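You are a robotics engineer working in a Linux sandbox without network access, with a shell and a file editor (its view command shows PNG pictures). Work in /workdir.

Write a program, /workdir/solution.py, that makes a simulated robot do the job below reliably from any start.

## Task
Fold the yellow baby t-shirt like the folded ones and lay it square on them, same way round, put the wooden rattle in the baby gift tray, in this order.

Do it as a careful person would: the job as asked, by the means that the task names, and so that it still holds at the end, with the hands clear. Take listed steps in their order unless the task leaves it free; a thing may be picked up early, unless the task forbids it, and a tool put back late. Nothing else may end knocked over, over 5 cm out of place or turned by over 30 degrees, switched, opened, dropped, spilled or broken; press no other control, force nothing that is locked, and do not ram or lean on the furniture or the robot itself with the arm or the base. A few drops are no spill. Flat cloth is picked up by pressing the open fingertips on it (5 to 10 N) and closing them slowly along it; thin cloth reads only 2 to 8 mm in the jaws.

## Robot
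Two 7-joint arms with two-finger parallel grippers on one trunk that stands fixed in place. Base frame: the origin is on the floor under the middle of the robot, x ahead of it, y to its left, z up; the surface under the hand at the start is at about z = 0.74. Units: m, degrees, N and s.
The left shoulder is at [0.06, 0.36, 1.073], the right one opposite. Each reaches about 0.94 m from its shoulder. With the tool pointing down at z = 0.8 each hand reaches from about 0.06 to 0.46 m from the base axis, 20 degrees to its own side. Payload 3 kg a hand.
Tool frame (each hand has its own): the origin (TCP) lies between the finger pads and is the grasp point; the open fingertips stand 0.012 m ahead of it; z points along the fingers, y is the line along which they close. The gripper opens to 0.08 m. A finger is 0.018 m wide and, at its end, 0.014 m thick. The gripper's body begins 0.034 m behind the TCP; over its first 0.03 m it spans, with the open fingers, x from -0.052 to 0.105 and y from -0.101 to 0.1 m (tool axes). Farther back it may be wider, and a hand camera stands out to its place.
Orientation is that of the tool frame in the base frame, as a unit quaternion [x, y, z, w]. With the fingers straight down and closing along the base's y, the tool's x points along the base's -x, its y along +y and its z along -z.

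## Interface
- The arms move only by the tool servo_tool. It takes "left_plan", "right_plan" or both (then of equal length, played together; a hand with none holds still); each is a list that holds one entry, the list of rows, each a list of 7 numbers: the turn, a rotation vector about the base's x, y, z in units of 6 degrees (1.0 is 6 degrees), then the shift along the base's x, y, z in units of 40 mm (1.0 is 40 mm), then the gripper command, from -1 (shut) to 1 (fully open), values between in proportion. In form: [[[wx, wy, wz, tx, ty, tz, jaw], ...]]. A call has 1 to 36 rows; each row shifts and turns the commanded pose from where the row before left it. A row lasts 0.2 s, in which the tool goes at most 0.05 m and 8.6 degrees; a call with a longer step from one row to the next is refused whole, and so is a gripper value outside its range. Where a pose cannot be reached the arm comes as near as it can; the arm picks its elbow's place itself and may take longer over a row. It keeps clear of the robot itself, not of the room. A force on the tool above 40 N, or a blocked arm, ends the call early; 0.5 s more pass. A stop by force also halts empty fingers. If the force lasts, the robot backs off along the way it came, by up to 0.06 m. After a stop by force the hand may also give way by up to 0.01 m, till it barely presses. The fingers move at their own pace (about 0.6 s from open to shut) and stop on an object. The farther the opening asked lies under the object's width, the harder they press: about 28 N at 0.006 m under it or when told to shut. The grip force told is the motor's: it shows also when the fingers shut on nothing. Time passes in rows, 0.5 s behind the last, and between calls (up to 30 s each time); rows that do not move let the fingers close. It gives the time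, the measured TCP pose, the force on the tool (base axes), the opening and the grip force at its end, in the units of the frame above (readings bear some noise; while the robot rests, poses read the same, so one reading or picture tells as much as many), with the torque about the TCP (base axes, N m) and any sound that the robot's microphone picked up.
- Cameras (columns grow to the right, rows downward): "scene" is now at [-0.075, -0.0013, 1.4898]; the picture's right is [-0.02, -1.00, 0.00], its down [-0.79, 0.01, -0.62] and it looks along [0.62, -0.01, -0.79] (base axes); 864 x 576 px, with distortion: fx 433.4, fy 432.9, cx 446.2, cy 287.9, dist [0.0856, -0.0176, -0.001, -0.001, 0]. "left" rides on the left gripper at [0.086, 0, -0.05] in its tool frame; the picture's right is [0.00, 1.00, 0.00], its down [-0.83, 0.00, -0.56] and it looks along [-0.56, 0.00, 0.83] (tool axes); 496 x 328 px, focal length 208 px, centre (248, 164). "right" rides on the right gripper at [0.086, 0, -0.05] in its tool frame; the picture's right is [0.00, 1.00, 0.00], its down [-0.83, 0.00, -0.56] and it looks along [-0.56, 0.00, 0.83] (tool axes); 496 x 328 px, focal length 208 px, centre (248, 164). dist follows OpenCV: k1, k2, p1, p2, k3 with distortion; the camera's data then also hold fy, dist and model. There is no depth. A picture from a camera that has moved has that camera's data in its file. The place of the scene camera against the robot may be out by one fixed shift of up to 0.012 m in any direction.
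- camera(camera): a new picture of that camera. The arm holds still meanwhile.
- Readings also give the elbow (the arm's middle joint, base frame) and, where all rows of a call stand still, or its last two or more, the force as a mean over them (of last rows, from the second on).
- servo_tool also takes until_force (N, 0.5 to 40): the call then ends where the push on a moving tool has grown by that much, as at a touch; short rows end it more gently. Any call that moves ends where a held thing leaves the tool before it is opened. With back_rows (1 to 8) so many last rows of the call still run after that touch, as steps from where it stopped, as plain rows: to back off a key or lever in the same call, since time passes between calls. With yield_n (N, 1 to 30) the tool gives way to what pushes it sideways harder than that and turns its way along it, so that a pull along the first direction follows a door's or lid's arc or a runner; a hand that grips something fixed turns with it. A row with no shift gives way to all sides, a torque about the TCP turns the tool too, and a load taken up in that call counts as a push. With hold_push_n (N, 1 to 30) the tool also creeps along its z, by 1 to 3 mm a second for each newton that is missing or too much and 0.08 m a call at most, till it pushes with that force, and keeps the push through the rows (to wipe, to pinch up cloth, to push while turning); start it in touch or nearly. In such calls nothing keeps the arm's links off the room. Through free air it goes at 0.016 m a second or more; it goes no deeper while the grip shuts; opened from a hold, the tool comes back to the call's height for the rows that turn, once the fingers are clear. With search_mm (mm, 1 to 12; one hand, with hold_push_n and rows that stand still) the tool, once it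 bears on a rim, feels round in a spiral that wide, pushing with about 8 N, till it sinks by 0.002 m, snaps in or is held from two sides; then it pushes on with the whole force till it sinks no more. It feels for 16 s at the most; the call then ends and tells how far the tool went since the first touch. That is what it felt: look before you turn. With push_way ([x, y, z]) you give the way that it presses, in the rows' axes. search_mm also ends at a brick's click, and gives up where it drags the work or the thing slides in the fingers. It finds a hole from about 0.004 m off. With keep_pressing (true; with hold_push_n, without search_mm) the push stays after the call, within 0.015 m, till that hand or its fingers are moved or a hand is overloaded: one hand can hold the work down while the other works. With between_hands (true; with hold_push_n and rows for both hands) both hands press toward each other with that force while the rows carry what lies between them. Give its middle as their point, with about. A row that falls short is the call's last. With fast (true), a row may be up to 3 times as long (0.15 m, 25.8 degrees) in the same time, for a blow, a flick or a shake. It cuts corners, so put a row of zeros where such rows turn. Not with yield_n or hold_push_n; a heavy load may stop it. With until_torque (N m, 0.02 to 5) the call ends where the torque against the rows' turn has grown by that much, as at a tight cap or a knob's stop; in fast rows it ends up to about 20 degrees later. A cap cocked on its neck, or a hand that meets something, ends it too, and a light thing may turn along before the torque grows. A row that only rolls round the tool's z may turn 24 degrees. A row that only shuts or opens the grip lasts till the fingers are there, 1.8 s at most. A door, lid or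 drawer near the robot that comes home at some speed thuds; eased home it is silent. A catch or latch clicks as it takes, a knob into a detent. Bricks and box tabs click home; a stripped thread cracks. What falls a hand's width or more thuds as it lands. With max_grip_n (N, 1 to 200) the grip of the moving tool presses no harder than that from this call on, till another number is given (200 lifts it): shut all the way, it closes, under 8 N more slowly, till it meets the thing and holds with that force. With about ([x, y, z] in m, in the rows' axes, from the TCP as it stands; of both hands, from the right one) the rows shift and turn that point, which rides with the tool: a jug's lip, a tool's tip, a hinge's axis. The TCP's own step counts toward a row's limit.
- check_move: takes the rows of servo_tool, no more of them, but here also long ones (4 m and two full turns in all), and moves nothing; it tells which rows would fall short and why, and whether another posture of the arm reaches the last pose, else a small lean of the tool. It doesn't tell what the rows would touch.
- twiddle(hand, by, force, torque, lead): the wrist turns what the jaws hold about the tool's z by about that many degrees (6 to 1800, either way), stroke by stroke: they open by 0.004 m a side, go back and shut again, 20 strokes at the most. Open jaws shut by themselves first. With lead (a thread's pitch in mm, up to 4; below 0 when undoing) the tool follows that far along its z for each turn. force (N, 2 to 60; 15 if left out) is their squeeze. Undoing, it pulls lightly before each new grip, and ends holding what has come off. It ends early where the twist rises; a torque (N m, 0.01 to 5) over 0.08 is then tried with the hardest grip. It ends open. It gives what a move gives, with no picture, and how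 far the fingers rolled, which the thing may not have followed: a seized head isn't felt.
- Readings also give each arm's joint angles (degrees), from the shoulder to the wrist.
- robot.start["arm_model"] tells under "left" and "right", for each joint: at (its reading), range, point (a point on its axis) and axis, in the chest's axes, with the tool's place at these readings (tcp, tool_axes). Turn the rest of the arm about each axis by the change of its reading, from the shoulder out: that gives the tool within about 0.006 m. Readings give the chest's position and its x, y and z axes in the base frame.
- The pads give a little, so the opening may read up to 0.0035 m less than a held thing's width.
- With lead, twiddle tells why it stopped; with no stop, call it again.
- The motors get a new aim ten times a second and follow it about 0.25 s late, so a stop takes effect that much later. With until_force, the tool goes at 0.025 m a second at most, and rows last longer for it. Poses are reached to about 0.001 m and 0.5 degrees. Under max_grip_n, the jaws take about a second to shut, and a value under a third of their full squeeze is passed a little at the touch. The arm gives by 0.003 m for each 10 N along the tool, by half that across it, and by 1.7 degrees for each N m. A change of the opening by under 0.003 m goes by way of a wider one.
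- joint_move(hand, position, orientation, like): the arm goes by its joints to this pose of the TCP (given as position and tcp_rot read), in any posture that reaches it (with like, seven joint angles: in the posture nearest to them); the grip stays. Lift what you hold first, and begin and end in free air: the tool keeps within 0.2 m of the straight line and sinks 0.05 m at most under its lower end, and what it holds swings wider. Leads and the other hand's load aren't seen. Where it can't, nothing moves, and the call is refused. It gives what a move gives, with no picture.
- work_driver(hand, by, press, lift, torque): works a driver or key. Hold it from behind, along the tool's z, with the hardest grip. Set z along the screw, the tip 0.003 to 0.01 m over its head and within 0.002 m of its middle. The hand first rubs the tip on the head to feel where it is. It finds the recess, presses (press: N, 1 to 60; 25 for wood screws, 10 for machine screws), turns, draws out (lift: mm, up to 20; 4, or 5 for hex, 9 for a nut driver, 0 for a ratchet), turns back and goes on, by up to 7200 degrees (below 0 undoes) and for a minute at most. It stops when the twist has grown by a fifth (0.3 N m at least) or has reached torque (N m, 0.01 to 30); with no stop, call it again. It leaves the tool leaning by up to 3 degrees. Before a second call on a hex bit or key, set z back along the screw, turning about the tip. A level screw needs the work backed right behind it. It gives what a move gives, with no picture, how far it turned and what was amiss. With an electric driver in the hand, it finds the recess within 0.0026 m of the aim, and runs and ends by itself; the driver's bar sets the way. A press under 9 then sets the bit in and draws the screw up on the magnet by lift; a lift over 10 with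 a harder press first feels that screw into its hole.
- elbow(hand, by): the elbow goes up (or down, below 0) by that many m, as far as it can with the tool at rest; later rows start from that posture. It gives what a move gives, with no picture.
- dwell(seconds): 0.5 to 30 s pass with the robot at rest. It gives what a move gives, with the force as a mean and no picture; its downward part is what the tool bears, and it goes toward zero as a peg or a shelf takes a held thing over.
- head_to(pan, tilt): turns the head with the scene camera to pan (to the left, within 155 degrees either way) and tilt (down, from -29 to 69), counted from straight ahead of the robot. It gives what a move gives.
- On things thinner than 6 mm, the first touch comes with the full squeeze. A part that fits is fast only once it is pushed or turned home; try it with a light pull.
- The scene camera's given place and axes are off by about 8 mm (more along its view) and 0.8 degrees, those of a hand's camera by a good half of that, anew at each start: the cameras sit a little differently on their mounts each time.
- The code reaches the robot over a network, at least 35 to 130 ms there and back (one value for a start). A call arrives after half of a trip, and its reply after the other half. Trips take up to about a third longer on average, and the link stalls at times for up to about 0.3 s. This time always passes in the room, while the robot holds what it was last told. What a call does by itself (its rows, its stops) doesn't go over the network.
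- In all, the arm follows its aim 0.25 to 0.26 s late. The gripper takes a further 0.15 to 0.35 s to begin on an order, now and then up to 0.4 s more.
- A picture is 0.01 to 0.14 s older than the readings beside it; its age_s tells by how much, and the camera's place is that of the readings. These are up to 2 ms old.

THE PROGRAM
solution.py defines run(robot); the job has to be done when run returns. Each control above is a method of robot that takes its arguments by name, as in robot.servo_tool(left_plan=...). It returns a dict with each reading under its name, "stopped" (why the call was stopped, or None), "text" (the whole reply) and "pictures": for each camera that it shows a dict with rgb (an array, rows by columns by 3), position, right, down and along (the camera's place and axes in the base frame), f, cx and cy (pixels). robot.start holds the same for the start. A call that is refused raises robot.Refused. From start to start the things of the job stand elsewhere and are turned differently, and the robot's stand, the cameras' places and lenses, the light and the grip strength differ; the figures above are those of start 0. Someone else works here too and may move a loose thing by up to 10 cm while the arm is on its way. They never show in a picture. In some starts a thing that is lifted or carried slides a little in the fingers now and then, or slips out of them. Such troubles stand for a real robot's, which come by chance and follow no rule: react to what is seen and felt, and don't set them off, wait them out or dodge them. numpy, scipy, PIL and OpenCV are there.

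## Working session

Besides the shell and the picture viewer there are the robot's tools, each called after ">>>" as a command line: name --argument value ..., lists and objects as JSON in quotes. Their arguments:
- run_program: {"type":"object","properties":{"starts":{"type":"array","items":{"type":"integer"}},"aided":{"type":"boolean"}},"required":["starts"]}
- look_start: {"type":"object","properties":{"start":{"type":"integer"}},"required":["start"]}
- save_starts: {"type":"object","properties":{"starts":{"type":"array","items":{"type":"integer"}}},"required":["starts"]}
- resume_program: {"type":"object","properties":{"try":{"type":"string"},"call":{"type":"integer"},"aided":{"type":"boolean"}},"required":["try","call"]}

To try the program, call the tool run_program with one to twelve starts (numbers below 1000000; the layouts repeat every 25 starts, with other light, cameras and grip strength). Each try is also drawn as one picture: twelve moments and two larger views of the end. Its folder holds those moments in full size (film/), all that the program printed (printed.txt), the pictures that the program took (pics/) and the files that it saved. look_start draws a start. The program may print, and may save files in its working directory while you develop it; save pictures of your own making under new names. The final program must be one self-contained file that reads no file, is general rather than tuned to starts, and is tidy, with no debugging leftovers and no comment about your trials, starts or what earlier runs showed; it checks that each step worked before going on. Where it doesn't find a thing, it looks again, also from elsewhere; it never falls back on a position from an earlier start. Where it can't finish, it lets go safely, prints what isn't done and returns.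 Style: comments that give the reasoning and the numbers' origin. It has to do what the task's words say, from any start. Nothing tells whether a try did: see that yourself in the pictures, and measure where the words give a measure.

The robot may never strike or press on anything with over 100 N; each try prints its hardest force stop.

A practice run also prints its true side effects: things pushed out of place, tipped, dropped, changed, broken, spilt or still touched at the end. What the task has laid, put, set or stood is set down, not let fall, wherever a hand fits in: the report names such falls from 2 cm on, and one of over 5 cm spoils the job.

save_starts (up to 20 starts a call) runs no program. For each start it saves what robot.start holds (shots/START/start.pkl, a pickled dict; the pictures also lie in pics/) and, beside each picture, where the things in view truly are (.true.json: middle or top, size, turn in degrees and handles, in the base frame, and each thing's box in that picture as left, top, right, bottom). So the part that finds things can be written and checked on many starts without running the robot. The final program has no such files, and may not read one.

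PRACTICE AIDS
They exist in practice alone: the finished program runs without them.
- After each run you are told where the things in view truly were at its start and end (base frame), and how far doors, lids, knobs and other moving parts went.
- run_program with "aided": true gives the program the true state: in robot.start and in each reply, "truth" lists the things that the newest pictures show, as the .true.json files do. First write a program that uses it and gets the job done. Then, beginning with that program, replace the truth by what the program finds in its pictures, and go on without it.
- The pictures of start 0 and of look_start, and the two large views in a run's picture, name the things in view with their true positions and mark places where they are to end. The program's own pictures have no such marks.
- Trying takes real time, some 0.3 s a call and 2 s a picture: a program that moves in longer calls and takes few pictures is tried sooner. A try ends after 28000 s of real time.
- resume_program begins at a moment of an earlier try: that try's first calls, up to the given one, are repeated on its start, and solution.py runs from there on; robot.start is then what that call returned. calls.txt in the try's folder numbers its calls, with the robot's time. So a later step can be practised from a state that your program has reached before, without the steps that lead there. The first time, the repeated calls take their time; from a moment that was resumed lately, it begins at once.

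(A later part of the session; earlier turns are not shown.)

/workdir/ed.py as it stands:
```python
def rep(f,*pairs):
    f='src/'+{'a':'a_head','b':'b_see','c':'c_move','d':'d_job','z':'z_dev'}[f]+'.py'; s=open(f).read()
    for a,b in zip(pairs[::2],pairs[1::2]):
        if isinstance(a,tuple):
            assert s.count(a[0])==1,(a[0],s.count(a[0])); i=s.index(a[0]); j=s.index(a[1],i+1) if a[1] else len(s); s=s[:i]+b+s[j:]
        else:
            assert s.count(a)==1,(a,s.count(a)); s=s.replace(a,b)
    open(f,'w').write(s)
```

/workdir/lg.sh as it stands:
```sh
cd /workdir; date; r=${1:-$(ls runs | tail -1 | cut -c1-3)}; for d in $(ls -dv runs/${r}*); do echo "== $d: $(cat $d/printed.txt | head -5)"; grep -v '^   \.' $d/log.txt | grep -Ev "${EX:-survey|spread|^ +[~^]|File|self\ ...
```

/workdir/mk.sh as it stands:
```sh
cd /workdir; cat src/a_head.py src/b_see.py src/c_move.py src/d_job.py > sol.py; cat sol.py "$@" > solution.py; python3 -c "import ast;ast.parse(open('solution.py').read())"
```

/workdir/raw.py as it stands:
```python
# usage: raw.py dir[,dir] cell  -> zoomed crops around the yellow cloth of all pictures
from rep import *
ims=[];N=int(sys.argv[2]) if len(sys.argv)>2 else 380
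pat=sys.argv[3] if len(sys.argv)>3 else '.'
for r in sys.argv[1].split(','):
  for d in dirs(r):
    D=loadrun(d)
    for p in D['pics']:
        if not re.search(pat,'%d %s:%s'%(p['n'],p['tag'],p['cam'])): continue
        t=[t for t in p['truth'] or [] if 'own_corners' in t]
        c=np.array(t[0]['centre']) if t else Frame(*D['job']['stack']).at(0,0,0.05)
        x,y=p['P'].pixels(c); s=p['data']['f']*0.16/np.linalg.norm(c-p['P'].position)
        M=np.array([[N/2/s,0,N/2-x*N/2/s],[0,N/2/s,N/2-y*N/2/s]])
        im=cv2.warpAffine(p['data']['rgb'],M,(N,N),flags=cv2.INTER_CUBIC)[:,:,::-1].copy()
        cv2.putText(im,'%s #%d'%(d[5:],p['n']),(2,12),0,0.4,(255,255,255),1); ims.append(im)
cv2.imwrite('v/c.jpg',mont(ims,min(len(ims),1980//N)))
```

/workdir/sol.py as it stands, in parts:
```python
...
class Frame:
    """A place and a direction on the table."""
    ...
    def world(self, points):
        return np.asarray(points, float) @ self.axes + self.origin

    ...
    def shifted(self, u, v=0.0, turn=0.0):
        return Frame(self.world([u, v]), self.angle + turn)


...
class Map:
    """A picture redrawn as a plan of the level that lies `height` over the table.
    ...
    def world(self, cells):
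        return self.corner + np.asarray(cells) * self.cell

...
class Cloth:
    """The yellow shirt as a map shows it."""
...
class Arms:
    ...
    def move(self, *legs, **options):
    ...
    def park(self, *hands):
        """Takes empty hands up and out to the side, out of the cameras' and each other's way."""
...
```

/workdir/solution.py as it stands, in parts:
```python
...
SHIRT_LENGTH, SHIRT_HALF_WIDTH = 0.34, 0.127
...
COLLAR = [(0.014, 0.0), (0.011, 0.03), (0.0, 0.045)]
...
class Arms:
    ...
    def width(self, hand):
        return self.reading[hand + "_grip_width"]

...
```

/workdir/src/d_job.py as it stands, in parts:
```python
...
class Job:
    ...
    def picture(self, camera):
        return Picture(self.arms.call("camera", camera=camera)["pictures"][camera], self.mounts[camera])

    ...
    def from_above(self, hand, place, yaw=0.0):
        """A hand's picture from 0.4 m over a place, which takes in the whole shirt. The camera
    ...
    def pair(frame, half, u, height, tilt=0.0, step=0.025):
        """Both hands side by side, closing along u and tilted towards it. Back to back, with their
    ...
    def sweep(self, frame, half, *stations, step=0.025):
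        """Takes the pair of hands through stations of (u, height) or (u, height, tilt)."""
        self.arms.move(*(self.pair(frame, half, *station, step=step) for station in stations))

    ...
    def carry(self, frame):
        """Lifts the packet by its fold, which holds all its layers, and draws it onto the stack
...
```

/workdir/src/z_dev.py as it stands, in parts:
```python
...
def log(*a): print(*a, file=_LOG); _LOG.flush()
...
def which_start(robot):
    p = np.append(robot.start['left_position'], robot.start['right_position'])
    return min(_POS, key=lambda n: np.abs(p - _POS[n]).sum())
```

View /workdir/v/c.jpg

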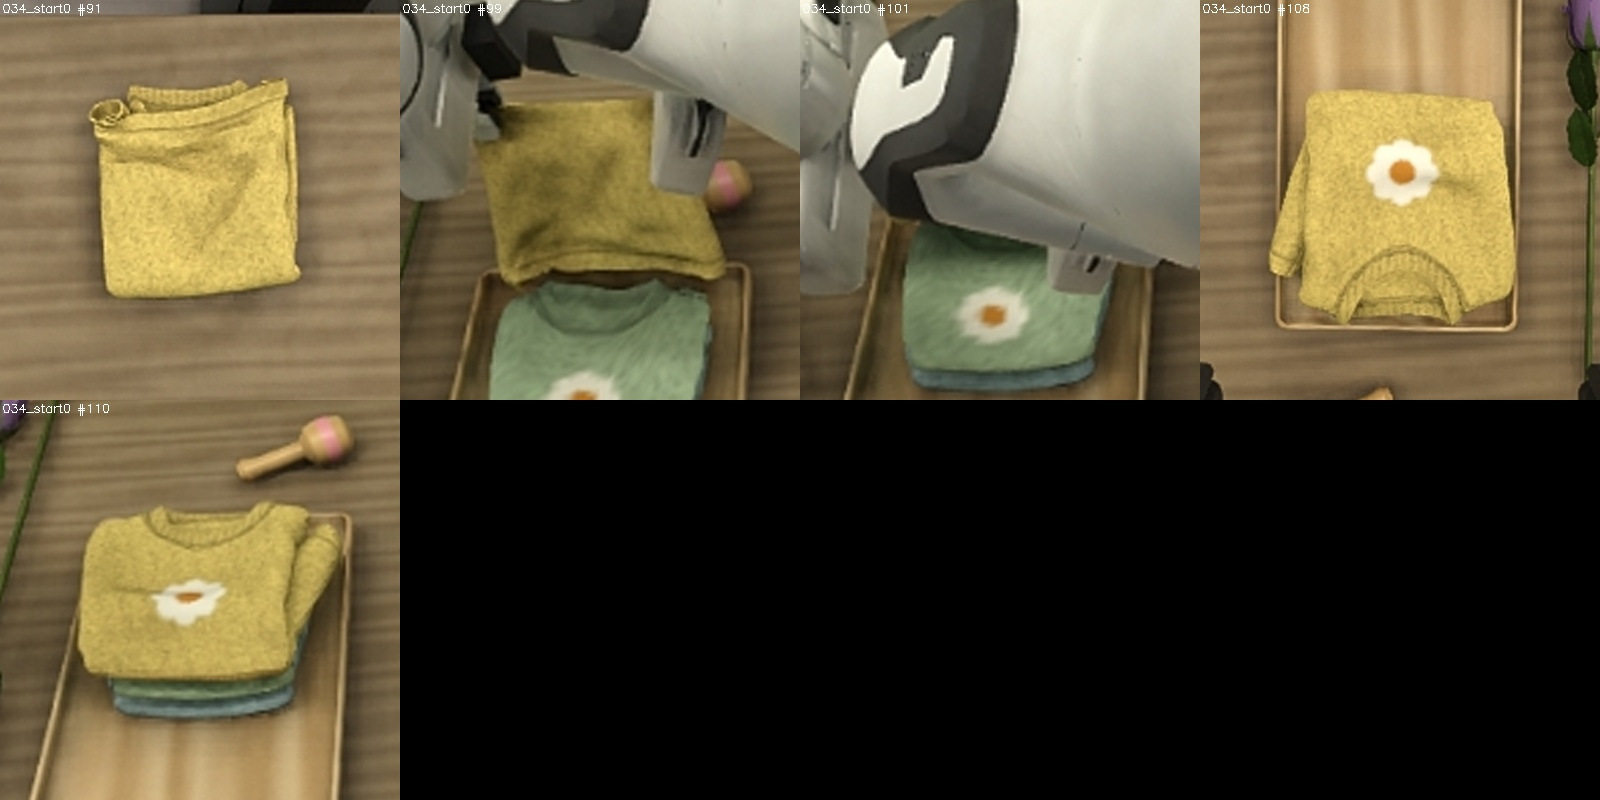

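```bash
cd /workdir; cat > p.py <<'E'
from ed import rep
rep('d', '''(0.115, 0.18, 15))
        self.picture("scene")
''', '''(0.115, 0.18, 15))
''', '''(0.0, 0.143, 20))
        self.picture("scene")
''', '''(0.0, 0.143, 20))
''',
'    def shirt(self):', '''    def tuck(self):
        """Pushes both sides of the packet in, with the fingertips just over the shirt beneath."""
        self.arms.move({hand: goal._replace(opening=0.03) for hand, goal in self.pair(self.stack, 0.14, 0.04, 0.16).items()})
        self.sweep(self.stack, 0.14, (0.04, 0.055))
        self.sweep(self.stack, 0.095, (0.04, 0.056), step=0.01)
        self.sweep(self.stack, 0.08, (0.04, 0.062), step=0.005)
        self.sweep(self.stack, 0.13, (0.04, 0.062), (0.04, 0.16))

    def shirt(self):''')
E
python3 p.py; bash mk.sh; cat > exp.py <<'E'

def exp(job, pic, start):
    cloth = Cloth(Map(pic, 0.015, job.bench.world([0.09, 0]), 0.3))
    frame = Frame(cloth.points.mean(0), job.bench.angle).shifted(-0.08)
    job.see_stack = lambda: None
    job.carry(frame)
    job.from_above("left", job.stack.origin)
    job.arms.park(); job.picture("scene")
    job.tuck()
    job.from_above("left", job.stack.origin)
    job.arms.park(); job.picture("scene")
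E
python3 res.py 030,031 exp.py
```

```text
(no output)
```

>>> resume_program --try "031_start0" --call 89 --aided true

```text
start 0: the program ran to its end; ended at 209 s after 8 calls; force stops 0; side effects: bg tee is still touched; picture: runs/035_start0/film.png
truly, at the start (base frame, m): yellow baby t-shirt middle [0.489, -0.143, 0.761], its own corners (two of the hem, then the upper outer ends) [[0.415, -0.211, 0.742], [0.467, -0.204, 0.761], [0.567, -0.237, 0.743], [0.467, -0.045, 0.741]], the middle of its top edge [0.569, -0.186, 0.748], 26% lying open; wooden rattle middle [0.734, 0.141, 0.76], turned -70.0 degrees; tray top [0.482, 0.197, 0.745], turned -91.0 degrees; folded baby t-shirt middle [0.537, 0.195, 0.775], turned -90.0 degrees; long lavender rose middle [0.696, 0.368, 0.754], turned 180.0 degrees; folded baby t-shirt middle [0.537, 0.194, 0.755], turned -91.0 degrees; short lavender rose middle [0.574, 0.412, 0.754], turned 0.0 degrees; long lavender rose middle [0.696, 0.457, 0.754], turned 180.0 degrees; baby gift tray middle [0.482, 0.197, 0.751], turned -91.0 degrees; handle peg middle [0.565, -0.531, 0.771], turned -90.0 degrees; short lavender rose middle [0.574, 0.502, 0.754], turned 0.0 degrees; peg block middle [0.565, -0.555, 0.757], turned -90.0 degrees; handle peg middle [0.565, -0.579, 0.771], turned -90.0 degrees; short divider middle [0.675, -0.555, 0.768], turned 0.0 degrees; long divider middle [0.75, -0.519, 0.768], turned 0.0 degrees; short lavender rose middle [0.575, 0.562, 0.754], turned 0.0 degrees
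truly, at the end (base frame, m): yellow baby t-shirt middle [0.426, -0.239, 0.759], its own corners (two of the hem, then the upper outer ends) [[0.351, -0.191, 0.752], [0.357, -0.304, 0.765], [0.432, -0.179, 0.749], [0.399, -0.274, 0.753]], the middle of its top edge [0.336, -0.235, 0.742], 25% lying open; wooden rattle middle [0.734, 0.141, 0.76], turned -70.0 degrees; tray top [0.482, 0.197, 0.745], turned -91.0 degrees; peg block middle [0.565, -0.555, 0.757], turned -90.0 degrees; handle peg middle [0.565, -0.579, 0.771], turned -90.0 degrees; folded baby t-shirt middle [0.537, 0.195, 0.775], turned -90.0 degrees; baby gift tray middle [0.482, 0.197, 0.751], turned -91.0 degrees; folded baby t-shirt middle [0.537, 0.194, 0.755], turned -91.0 degrees
```

```bash
cd /workdir; bash lg.sh; python3 raw.py - 390 '^1'
```

```text
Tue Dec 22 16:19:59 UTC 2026
== runs/035_start0: 
  true 91 (7,-15,14) (30,-120,29) (83,11,11) (66,-88,14) (-1,-63,2) top 0.039 0.27
  pinched 96 ('l', 0.7603, 0.0137, 4.4) ('r', 0.7584, 0.0053, 8.5)
TROUBLE 97 carry a hand has lost its hold
END 97 real 39Traceback (most recent call last):
  File "/workdir/raw.py", line 16, in <module>
    cv2.imwrite('v/c.jpg',mont(ims,min(len(ims),1980//N)))
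                          ~~~~^^^^^^^^^^^^^^^^^^^^^^^^^^^
  File "/workdir/mont.py", line 4, in mont
    H=max(i.shape[0] for i in ims);W=max(i.shape[1] for i in ims)
ValueError: max() iterable argument is empty
```

View /workdir/v/c.jpg

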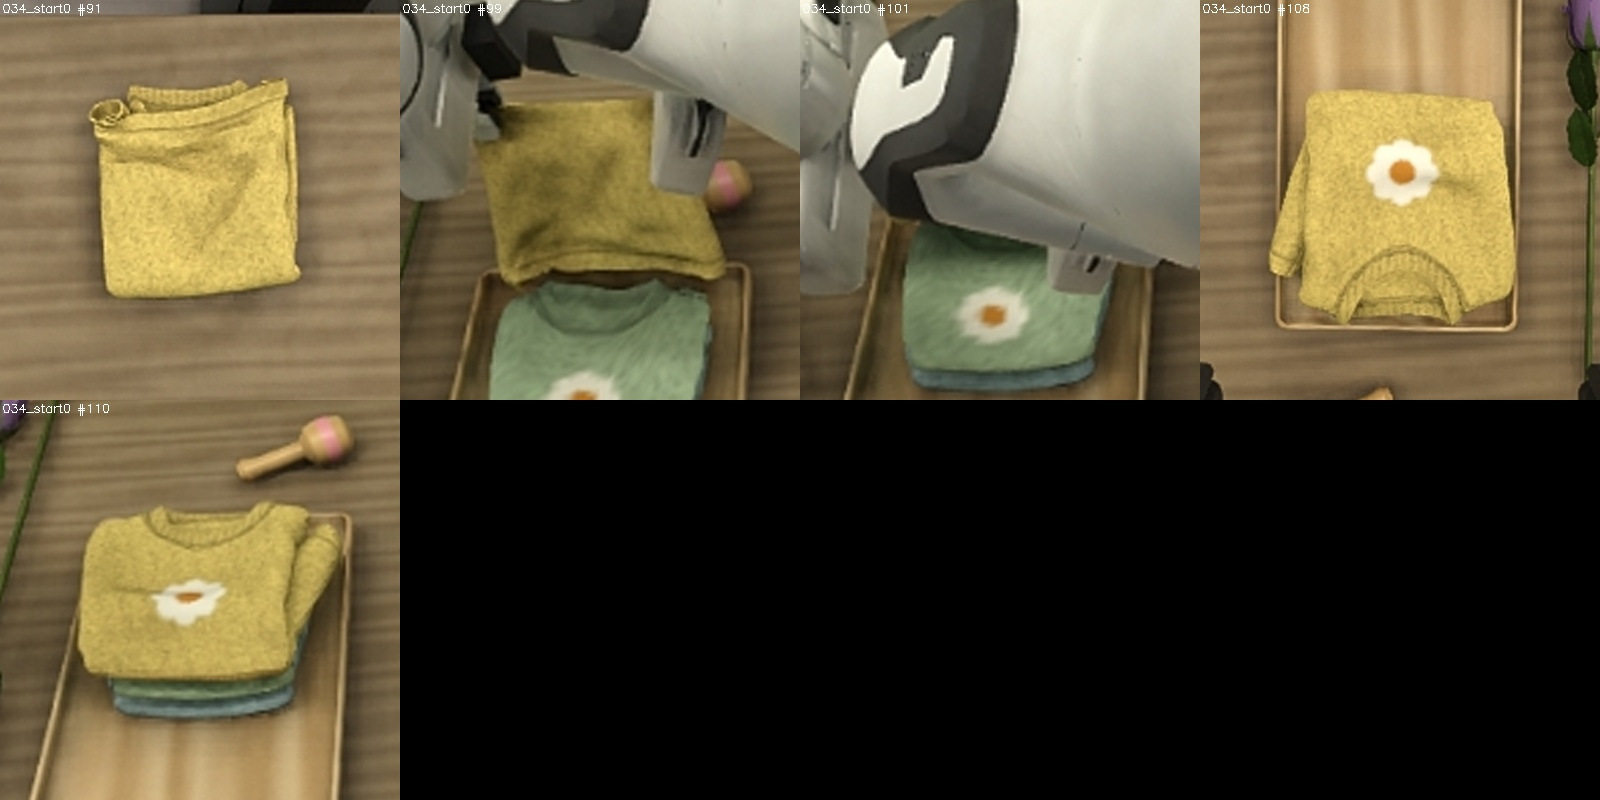

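```bash
cd /workdir; for r in 033 034 035; do grep -E "^   \. (9[5-9]|10[0-9]) |TXT" runs/${r}_start0/log.txt | sed 's/ q\[[^]]*\]//g' | cut -c1-200 | head -7; echo; done
```

```text
   . 95 t 205.9 pinch | l [ 0.49  -0.168  0.76 ] F[-1.3, 0.3, 7.9] w0.0099 g5.9 | r [ 0.499 -0.291  0.759] F[0.2, -2.2, 8.4] w0.0148 g4.5
   . 96 t 208.9  | l [ 0.393 -0.173  0.997] F[0.8, -0.3, -0.3] w0.0074 g12.7 | r [ 0.402 -0.301  0.997] F[-0.5, 0.2, -0.2] w0.008 g4.3
   . 98 t 214.0  | l [0.622 0.255 0.955] F[0.1, -0.6, -0.4] w0.0076 g12.6 | r [0.617 0.127 0.954] F[0.3, 1.3, 0.2] w0.008 g4.4
   . 100 t 215.4  | l [0.584 0.256 0.92 ] F[0.2, 0.0, 0.7] w0.0076 g13.2 | r [0.581 0.13  0.92 ] F[0.1, 0.8, -0.1] w0.008 g4.6
   . 102 t 216.7  | l [0.54  0.258 0.895] F[0.3, -0.1, 0.9] w0.0076 g12.7 | r [0.534 0.131 0.894] F[0.0, -0.2, 0.0] w0.008 g4.7
   . 104 t 218.1  | l [0.495 0.261 0.854] F[0.6, -0.2, 0.8] w0.0076 g12.7 | r [0.493 0.132 0.855] F[0.8, 1.8, 0.1] w0.008 g4.8
   . 106 t 219.6  | l [0.473 0.262 0.813] F[0.0, 0.0, 3.8] w0.0076 g12.4 | r [0.471 0.133 0.813] F[-0.2, 0.5, 1.1] w0.0082 g5.7

   . 95 t 203.1 carry/pinch | l [ 0.495 -0.166  0.767] F[-0.6, 0.0, 0.3] w0.0318 g0.1 | r [ 0.506 -0.296  0.766] F[-0.3, 1.3, 0.4] w0.0297 g0.2
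   . 96 t 206.5 carry/pinch | l [ 0.495 -0.171  0.761] F[-1.6, 2.4, 7.1] w0.0135 g5.2 | r [ 0.506 -0.294  0.759] F[-1.4, -1.4, 7.2] w0.0071 g5.1
   . 97 t 209.5 carry | l [ 0.394 -0.174  1.006] F[-0.1, -0.6, -0.2] w0.0061 g4.7 | r [ 0.403 -0.302  1.009] F[0.4, -0.6, 0.0] w0.005 g8.8
   . 98 t 217.2 carry | l [0.651 0.256 0.919] F[0.1, -0.1, 0.2] w0.0064 g4.3 | r [0.649 0.126 0.921] F[0.9, 1.2, -0.6] w0.005 g8.8
   . 100 t 219.7 carry | l [0.539 0.26  0.883] F[0.1, 1.1, -0.2] w0.0056 g9.3 | r [0.535 0.132 0.881] F[-0.2, 0.5, -0.6] w0.0051 g8.8
   . 102 t 223.0 carry | l [0.467 0.259 0.808] F[0.4, -0.5, 4.3] w0.0066 g8.2 | r [0.458 0.132 0.807] F[1.1, 0.6, 3.7] w0.0058 g8.5
   . 103 t 225.2 carry | l [0.467 0.259 0.809] F[-1.0, -0.3, 0.8] w0.0304 g0.0 | r [0.459 0.131 0.806] F[0.4, -0.5, 0.5] w0.0295 g0.1

   . 95 t 203.2 carry/pinch | l [ 0.494 -0.165  0.767] F[0.3, -0.3, 1.2] w0.0346 g0.0 | r [ 0.505 -0.297  0.767] F[1.0, 0.2, 0.8] w0.0299 g0.5
   . 96 t 207.3 carry/pinch | l [ 0.494 -0.17   0.76 ] F[-0.3, 0.5, 8.1] w0.0137 g4.4 | r [ 0.506 -0.295  0.758] F[-0.1, -0.9, 8.2] w0.0053 g8.5
   . 97 t 208.8 carry | l [ 0.46  -0.171  0.819] F[-2.4, -0.3, 3.7] w0.0001 g17.2 | r [ 0.468 -0.296  0.821] F[-1.8, 1.6, 3.3] w0.0053 g8.2
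```

```bash
cd /workdir; cat > p.py <<'E'
from ed import rep
rep('d', '''            # A hand that has missed''', '''            if any(self.arms.width(hand) > 0.007 for hand in spots):    # the gentle squeeze stalls on thick folds
                self.arms.move(still, still, max_grip_n=14)
            # A hand that has missed''',
'0.16, 0.027, 0.03)', '0.16, 0.027, 0.034)',
'(-0.062, 0.082, 20), (-0.072, 0.066, 20)', '(-0.06, 0.085, 20), (-0.07, 0.07, 20)',
'held[0] - 0.004,', 'held[0] - 0.008,',
'''        self.carry(frame)
''', '''        self.carry(frame)
        self.from_above("left", self.stack.origin)
        self.tuck()
''')
E
python3 p.py && cat > x.py <<'E'

_run0 = _run
def _run(robot):
    global FOLD_AT, FOLDED_HALF, BRUSH
    n = which_start(robot)
    FOLD_AT = 0.057 if n % 2 else 0.063
    FOLDED_HALF = COLLAR + [(0.015, FOLD_AT + 0.006), (SHIRT_LENGTH, FOLD_AT + 0.006)]
    BRUSH = n % 6 < 4
    log('VARIANT', FOLD_AT, BRUSH)
    _run0(robot)
E
bash mk.sh src/z_dev.py x.py; python3 -m pyflakes solution.py; sed -n '/def turn_over/,/def rattle/p' src/d_job.py | head -90
```

```text
    def turn_over(self, cloth, frame):
        """Takes the hem's corners and lays the shirt flat on the bench, on its other side."""
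        hem, half = self.pinch_end(cloth, frame, SHIRT_LENGTH, 0.023)
        towards = self.bench if abs(wrap(frame.angle - self.bench.angle)) > 90 else self.bench.shifted(0.41, 0, 180)

        self.sweep(hem, half, (-0.026, 0.06))
        self.sweep(towards, half + 0.002, (0.2, 0.24), (0.15, 0.365), (0.0, 0.365), step=0.035)
        self.sweep(towards, half + 0.002, (-0.03, 0.33), (0.02, 0.27), (0.25, 0.06), (0.312, 0.024), step=0.03)
        self.release(0.02)
        self.sweep(towards, half + 0.002, (0.355, 0.021), step=0.012)
        self.sweep(towards, half + 0.002, (0.34, 0.16), step=0.04)
        return towards

    def brush_out(self, sleeve):
        """Pushes a sleeve open that lies folded on top, with the fingertips just over the body's two layers."""
        hand = min(HANDS, key=lambda hand: np.linalg.norm(sleeve.origin - SHOULDER[hand][:2]))
        rotation = pointing(wrap(sleeve.angle, 0, 180))
        self.arms.park(*(other for other in HANDS if other != hand))
        self.arms.move({hand: Goal(sleeve.at(-0.11, 0, 0.12), rotation, 0.012)})
        self.arms.move({hand: Goal(sleeve.at(-0.11, 0, 0.03))})
        self.arms.move(*({hand: Goal(sleeve.at(u, 0, height), step=0.012)}
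                         for u, height in ((-0.105, 0.021), (-0.05, 0.019), (-0.015, 0.027), (0.015, 0.027))),
                       {hand: Goal(sleeve.at(0.015, 0, 0.12))})

    def flatten(self):
        place = Cloth(self.overview(0.01)).middle
        for _ in range(3):
            cloth = self.see_cloth(place)
            frame = find_hem(cloth)
            if frame:
                break
            self.spread(cloth.middle)
            place = self.bench.world([0.2, 0])
        else:
            raise Trouble("the shirt's hem does not come to light")
        for _ in range(5):
            cloth, frame = self.see_shirt(self.turn_over(cloth, frame), [])
            if cloth.flower() is None:
                for side in SIDE.values():
                    sleeve, is_open = find_sleeve(cloth, frame, side)
                    if not is_open and BRUSH:
                        self.brush_out(sleeve)
                        cloth, frame = self.see_shirt(frame, [])
                return cloth, frame
        raise Trouble("the shirt does not come to lie open")

    def see_shirt(self, frame, folded):
        """The laid out shirt and its frame, with the given hands' sides folded in."""
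        cloth = self.see_cloth(frame.world([SHIRT_LENGTH / 2, 0]))
        shape = whole(*(FOLDED_HALF if hand in folded else OPEN_HALF for hand in HANDS))
        return cloth, fit_shirt(cloth, frame, shape)[0]

    def fold_side(self, which, cloth, frame):
        """Carries a cuff to its mirror image in the fold line; the whole side turns over with it."""
        hand, side = "right", SIDE[which]
        slant = -heading(np.subtract(SLEEVE_HEEL, SLEEVE_TIP))
        sleeve = find_sleeve(cloth, frame, side)[0].shifted(-0.06)
        edge = cloth.edge(sleeve)
        start, held = frame.local(sleeve.world([[edge - 0.013, 0], [edge - 0.031, 0]]))
        end = np.array([held[0] - 0.008, side * (2 * FOLD_AT + 0.004) - held[1]])
        self.arms.park(*(other for other in HANDS if other != hand))
        self.pinch({hand: (sleeve.shifted(edge - 0.013, 0, 180), pointing(frame.angle - side * slant))})

        low = 0.025 if which == "right" else 0.029

        def way(share, height, opening=None, step=0.02):
            turned = min(share, 1)
            return {hand: Goal(frame.at(*(start + share * (end - start)), height),
                               pointing(frame.angle + side * slant * (2 * turned - 1), 0, 8 * side * turned), opening, step)}

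        self.arms.move(way(0.08, 0.04), way(0.3, 0.068), way(0.55, 0.07), way(0.85, 0.045), way(1, low + 0.002))
        self.arms.move({hand: Goal(opening=0.012, rows=2)}, way(1.2, low, step=0.012), way(1.2, 0.14, step=0.04))

    @staticmethod
    def pair(frame, half, u, height, tilt=0.0, step=0.025):
        """Both hands side by side, closing along u and tilted towards it. Back to back, with their
        cameras outward and leaning apart, they come near enough to each other for the folded shirt."""
        way = 1 if abs(wrap(frame.angle)) < 90 else -1
        apart = np.degrees(np.arcsin((0.121 - half) / WRIST_BACK))      # the wrists need 0.242 between them
        across = np.clip(40 * frame.origin[1], -5, 5)                   # the arm that reaches across leans more
        return {hand: Goal(frame.at(u, way * side * half, height),
                           tilted(pointing(wrap(frame.angle, 0, 180) - 90 * side, max(apart - side * across, 0)),
                                  frame.axes[0], tilt), step=step) for hand, side in SIDE.items()}

    def sweep(self, frame, half, *stations, step=0.025):
        """Takes the pair of hands through stations of (u, height) or (u, height, tilt)."""
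        self.arms.move(*(self.pair(frame, half, *station, step=step) for station in stations))

    def release(self, opening):
        self.arms.move({hand: Goal(opening=opening, rows=2) for hand in HANDS})
python3.13: No module named pyflakes
```

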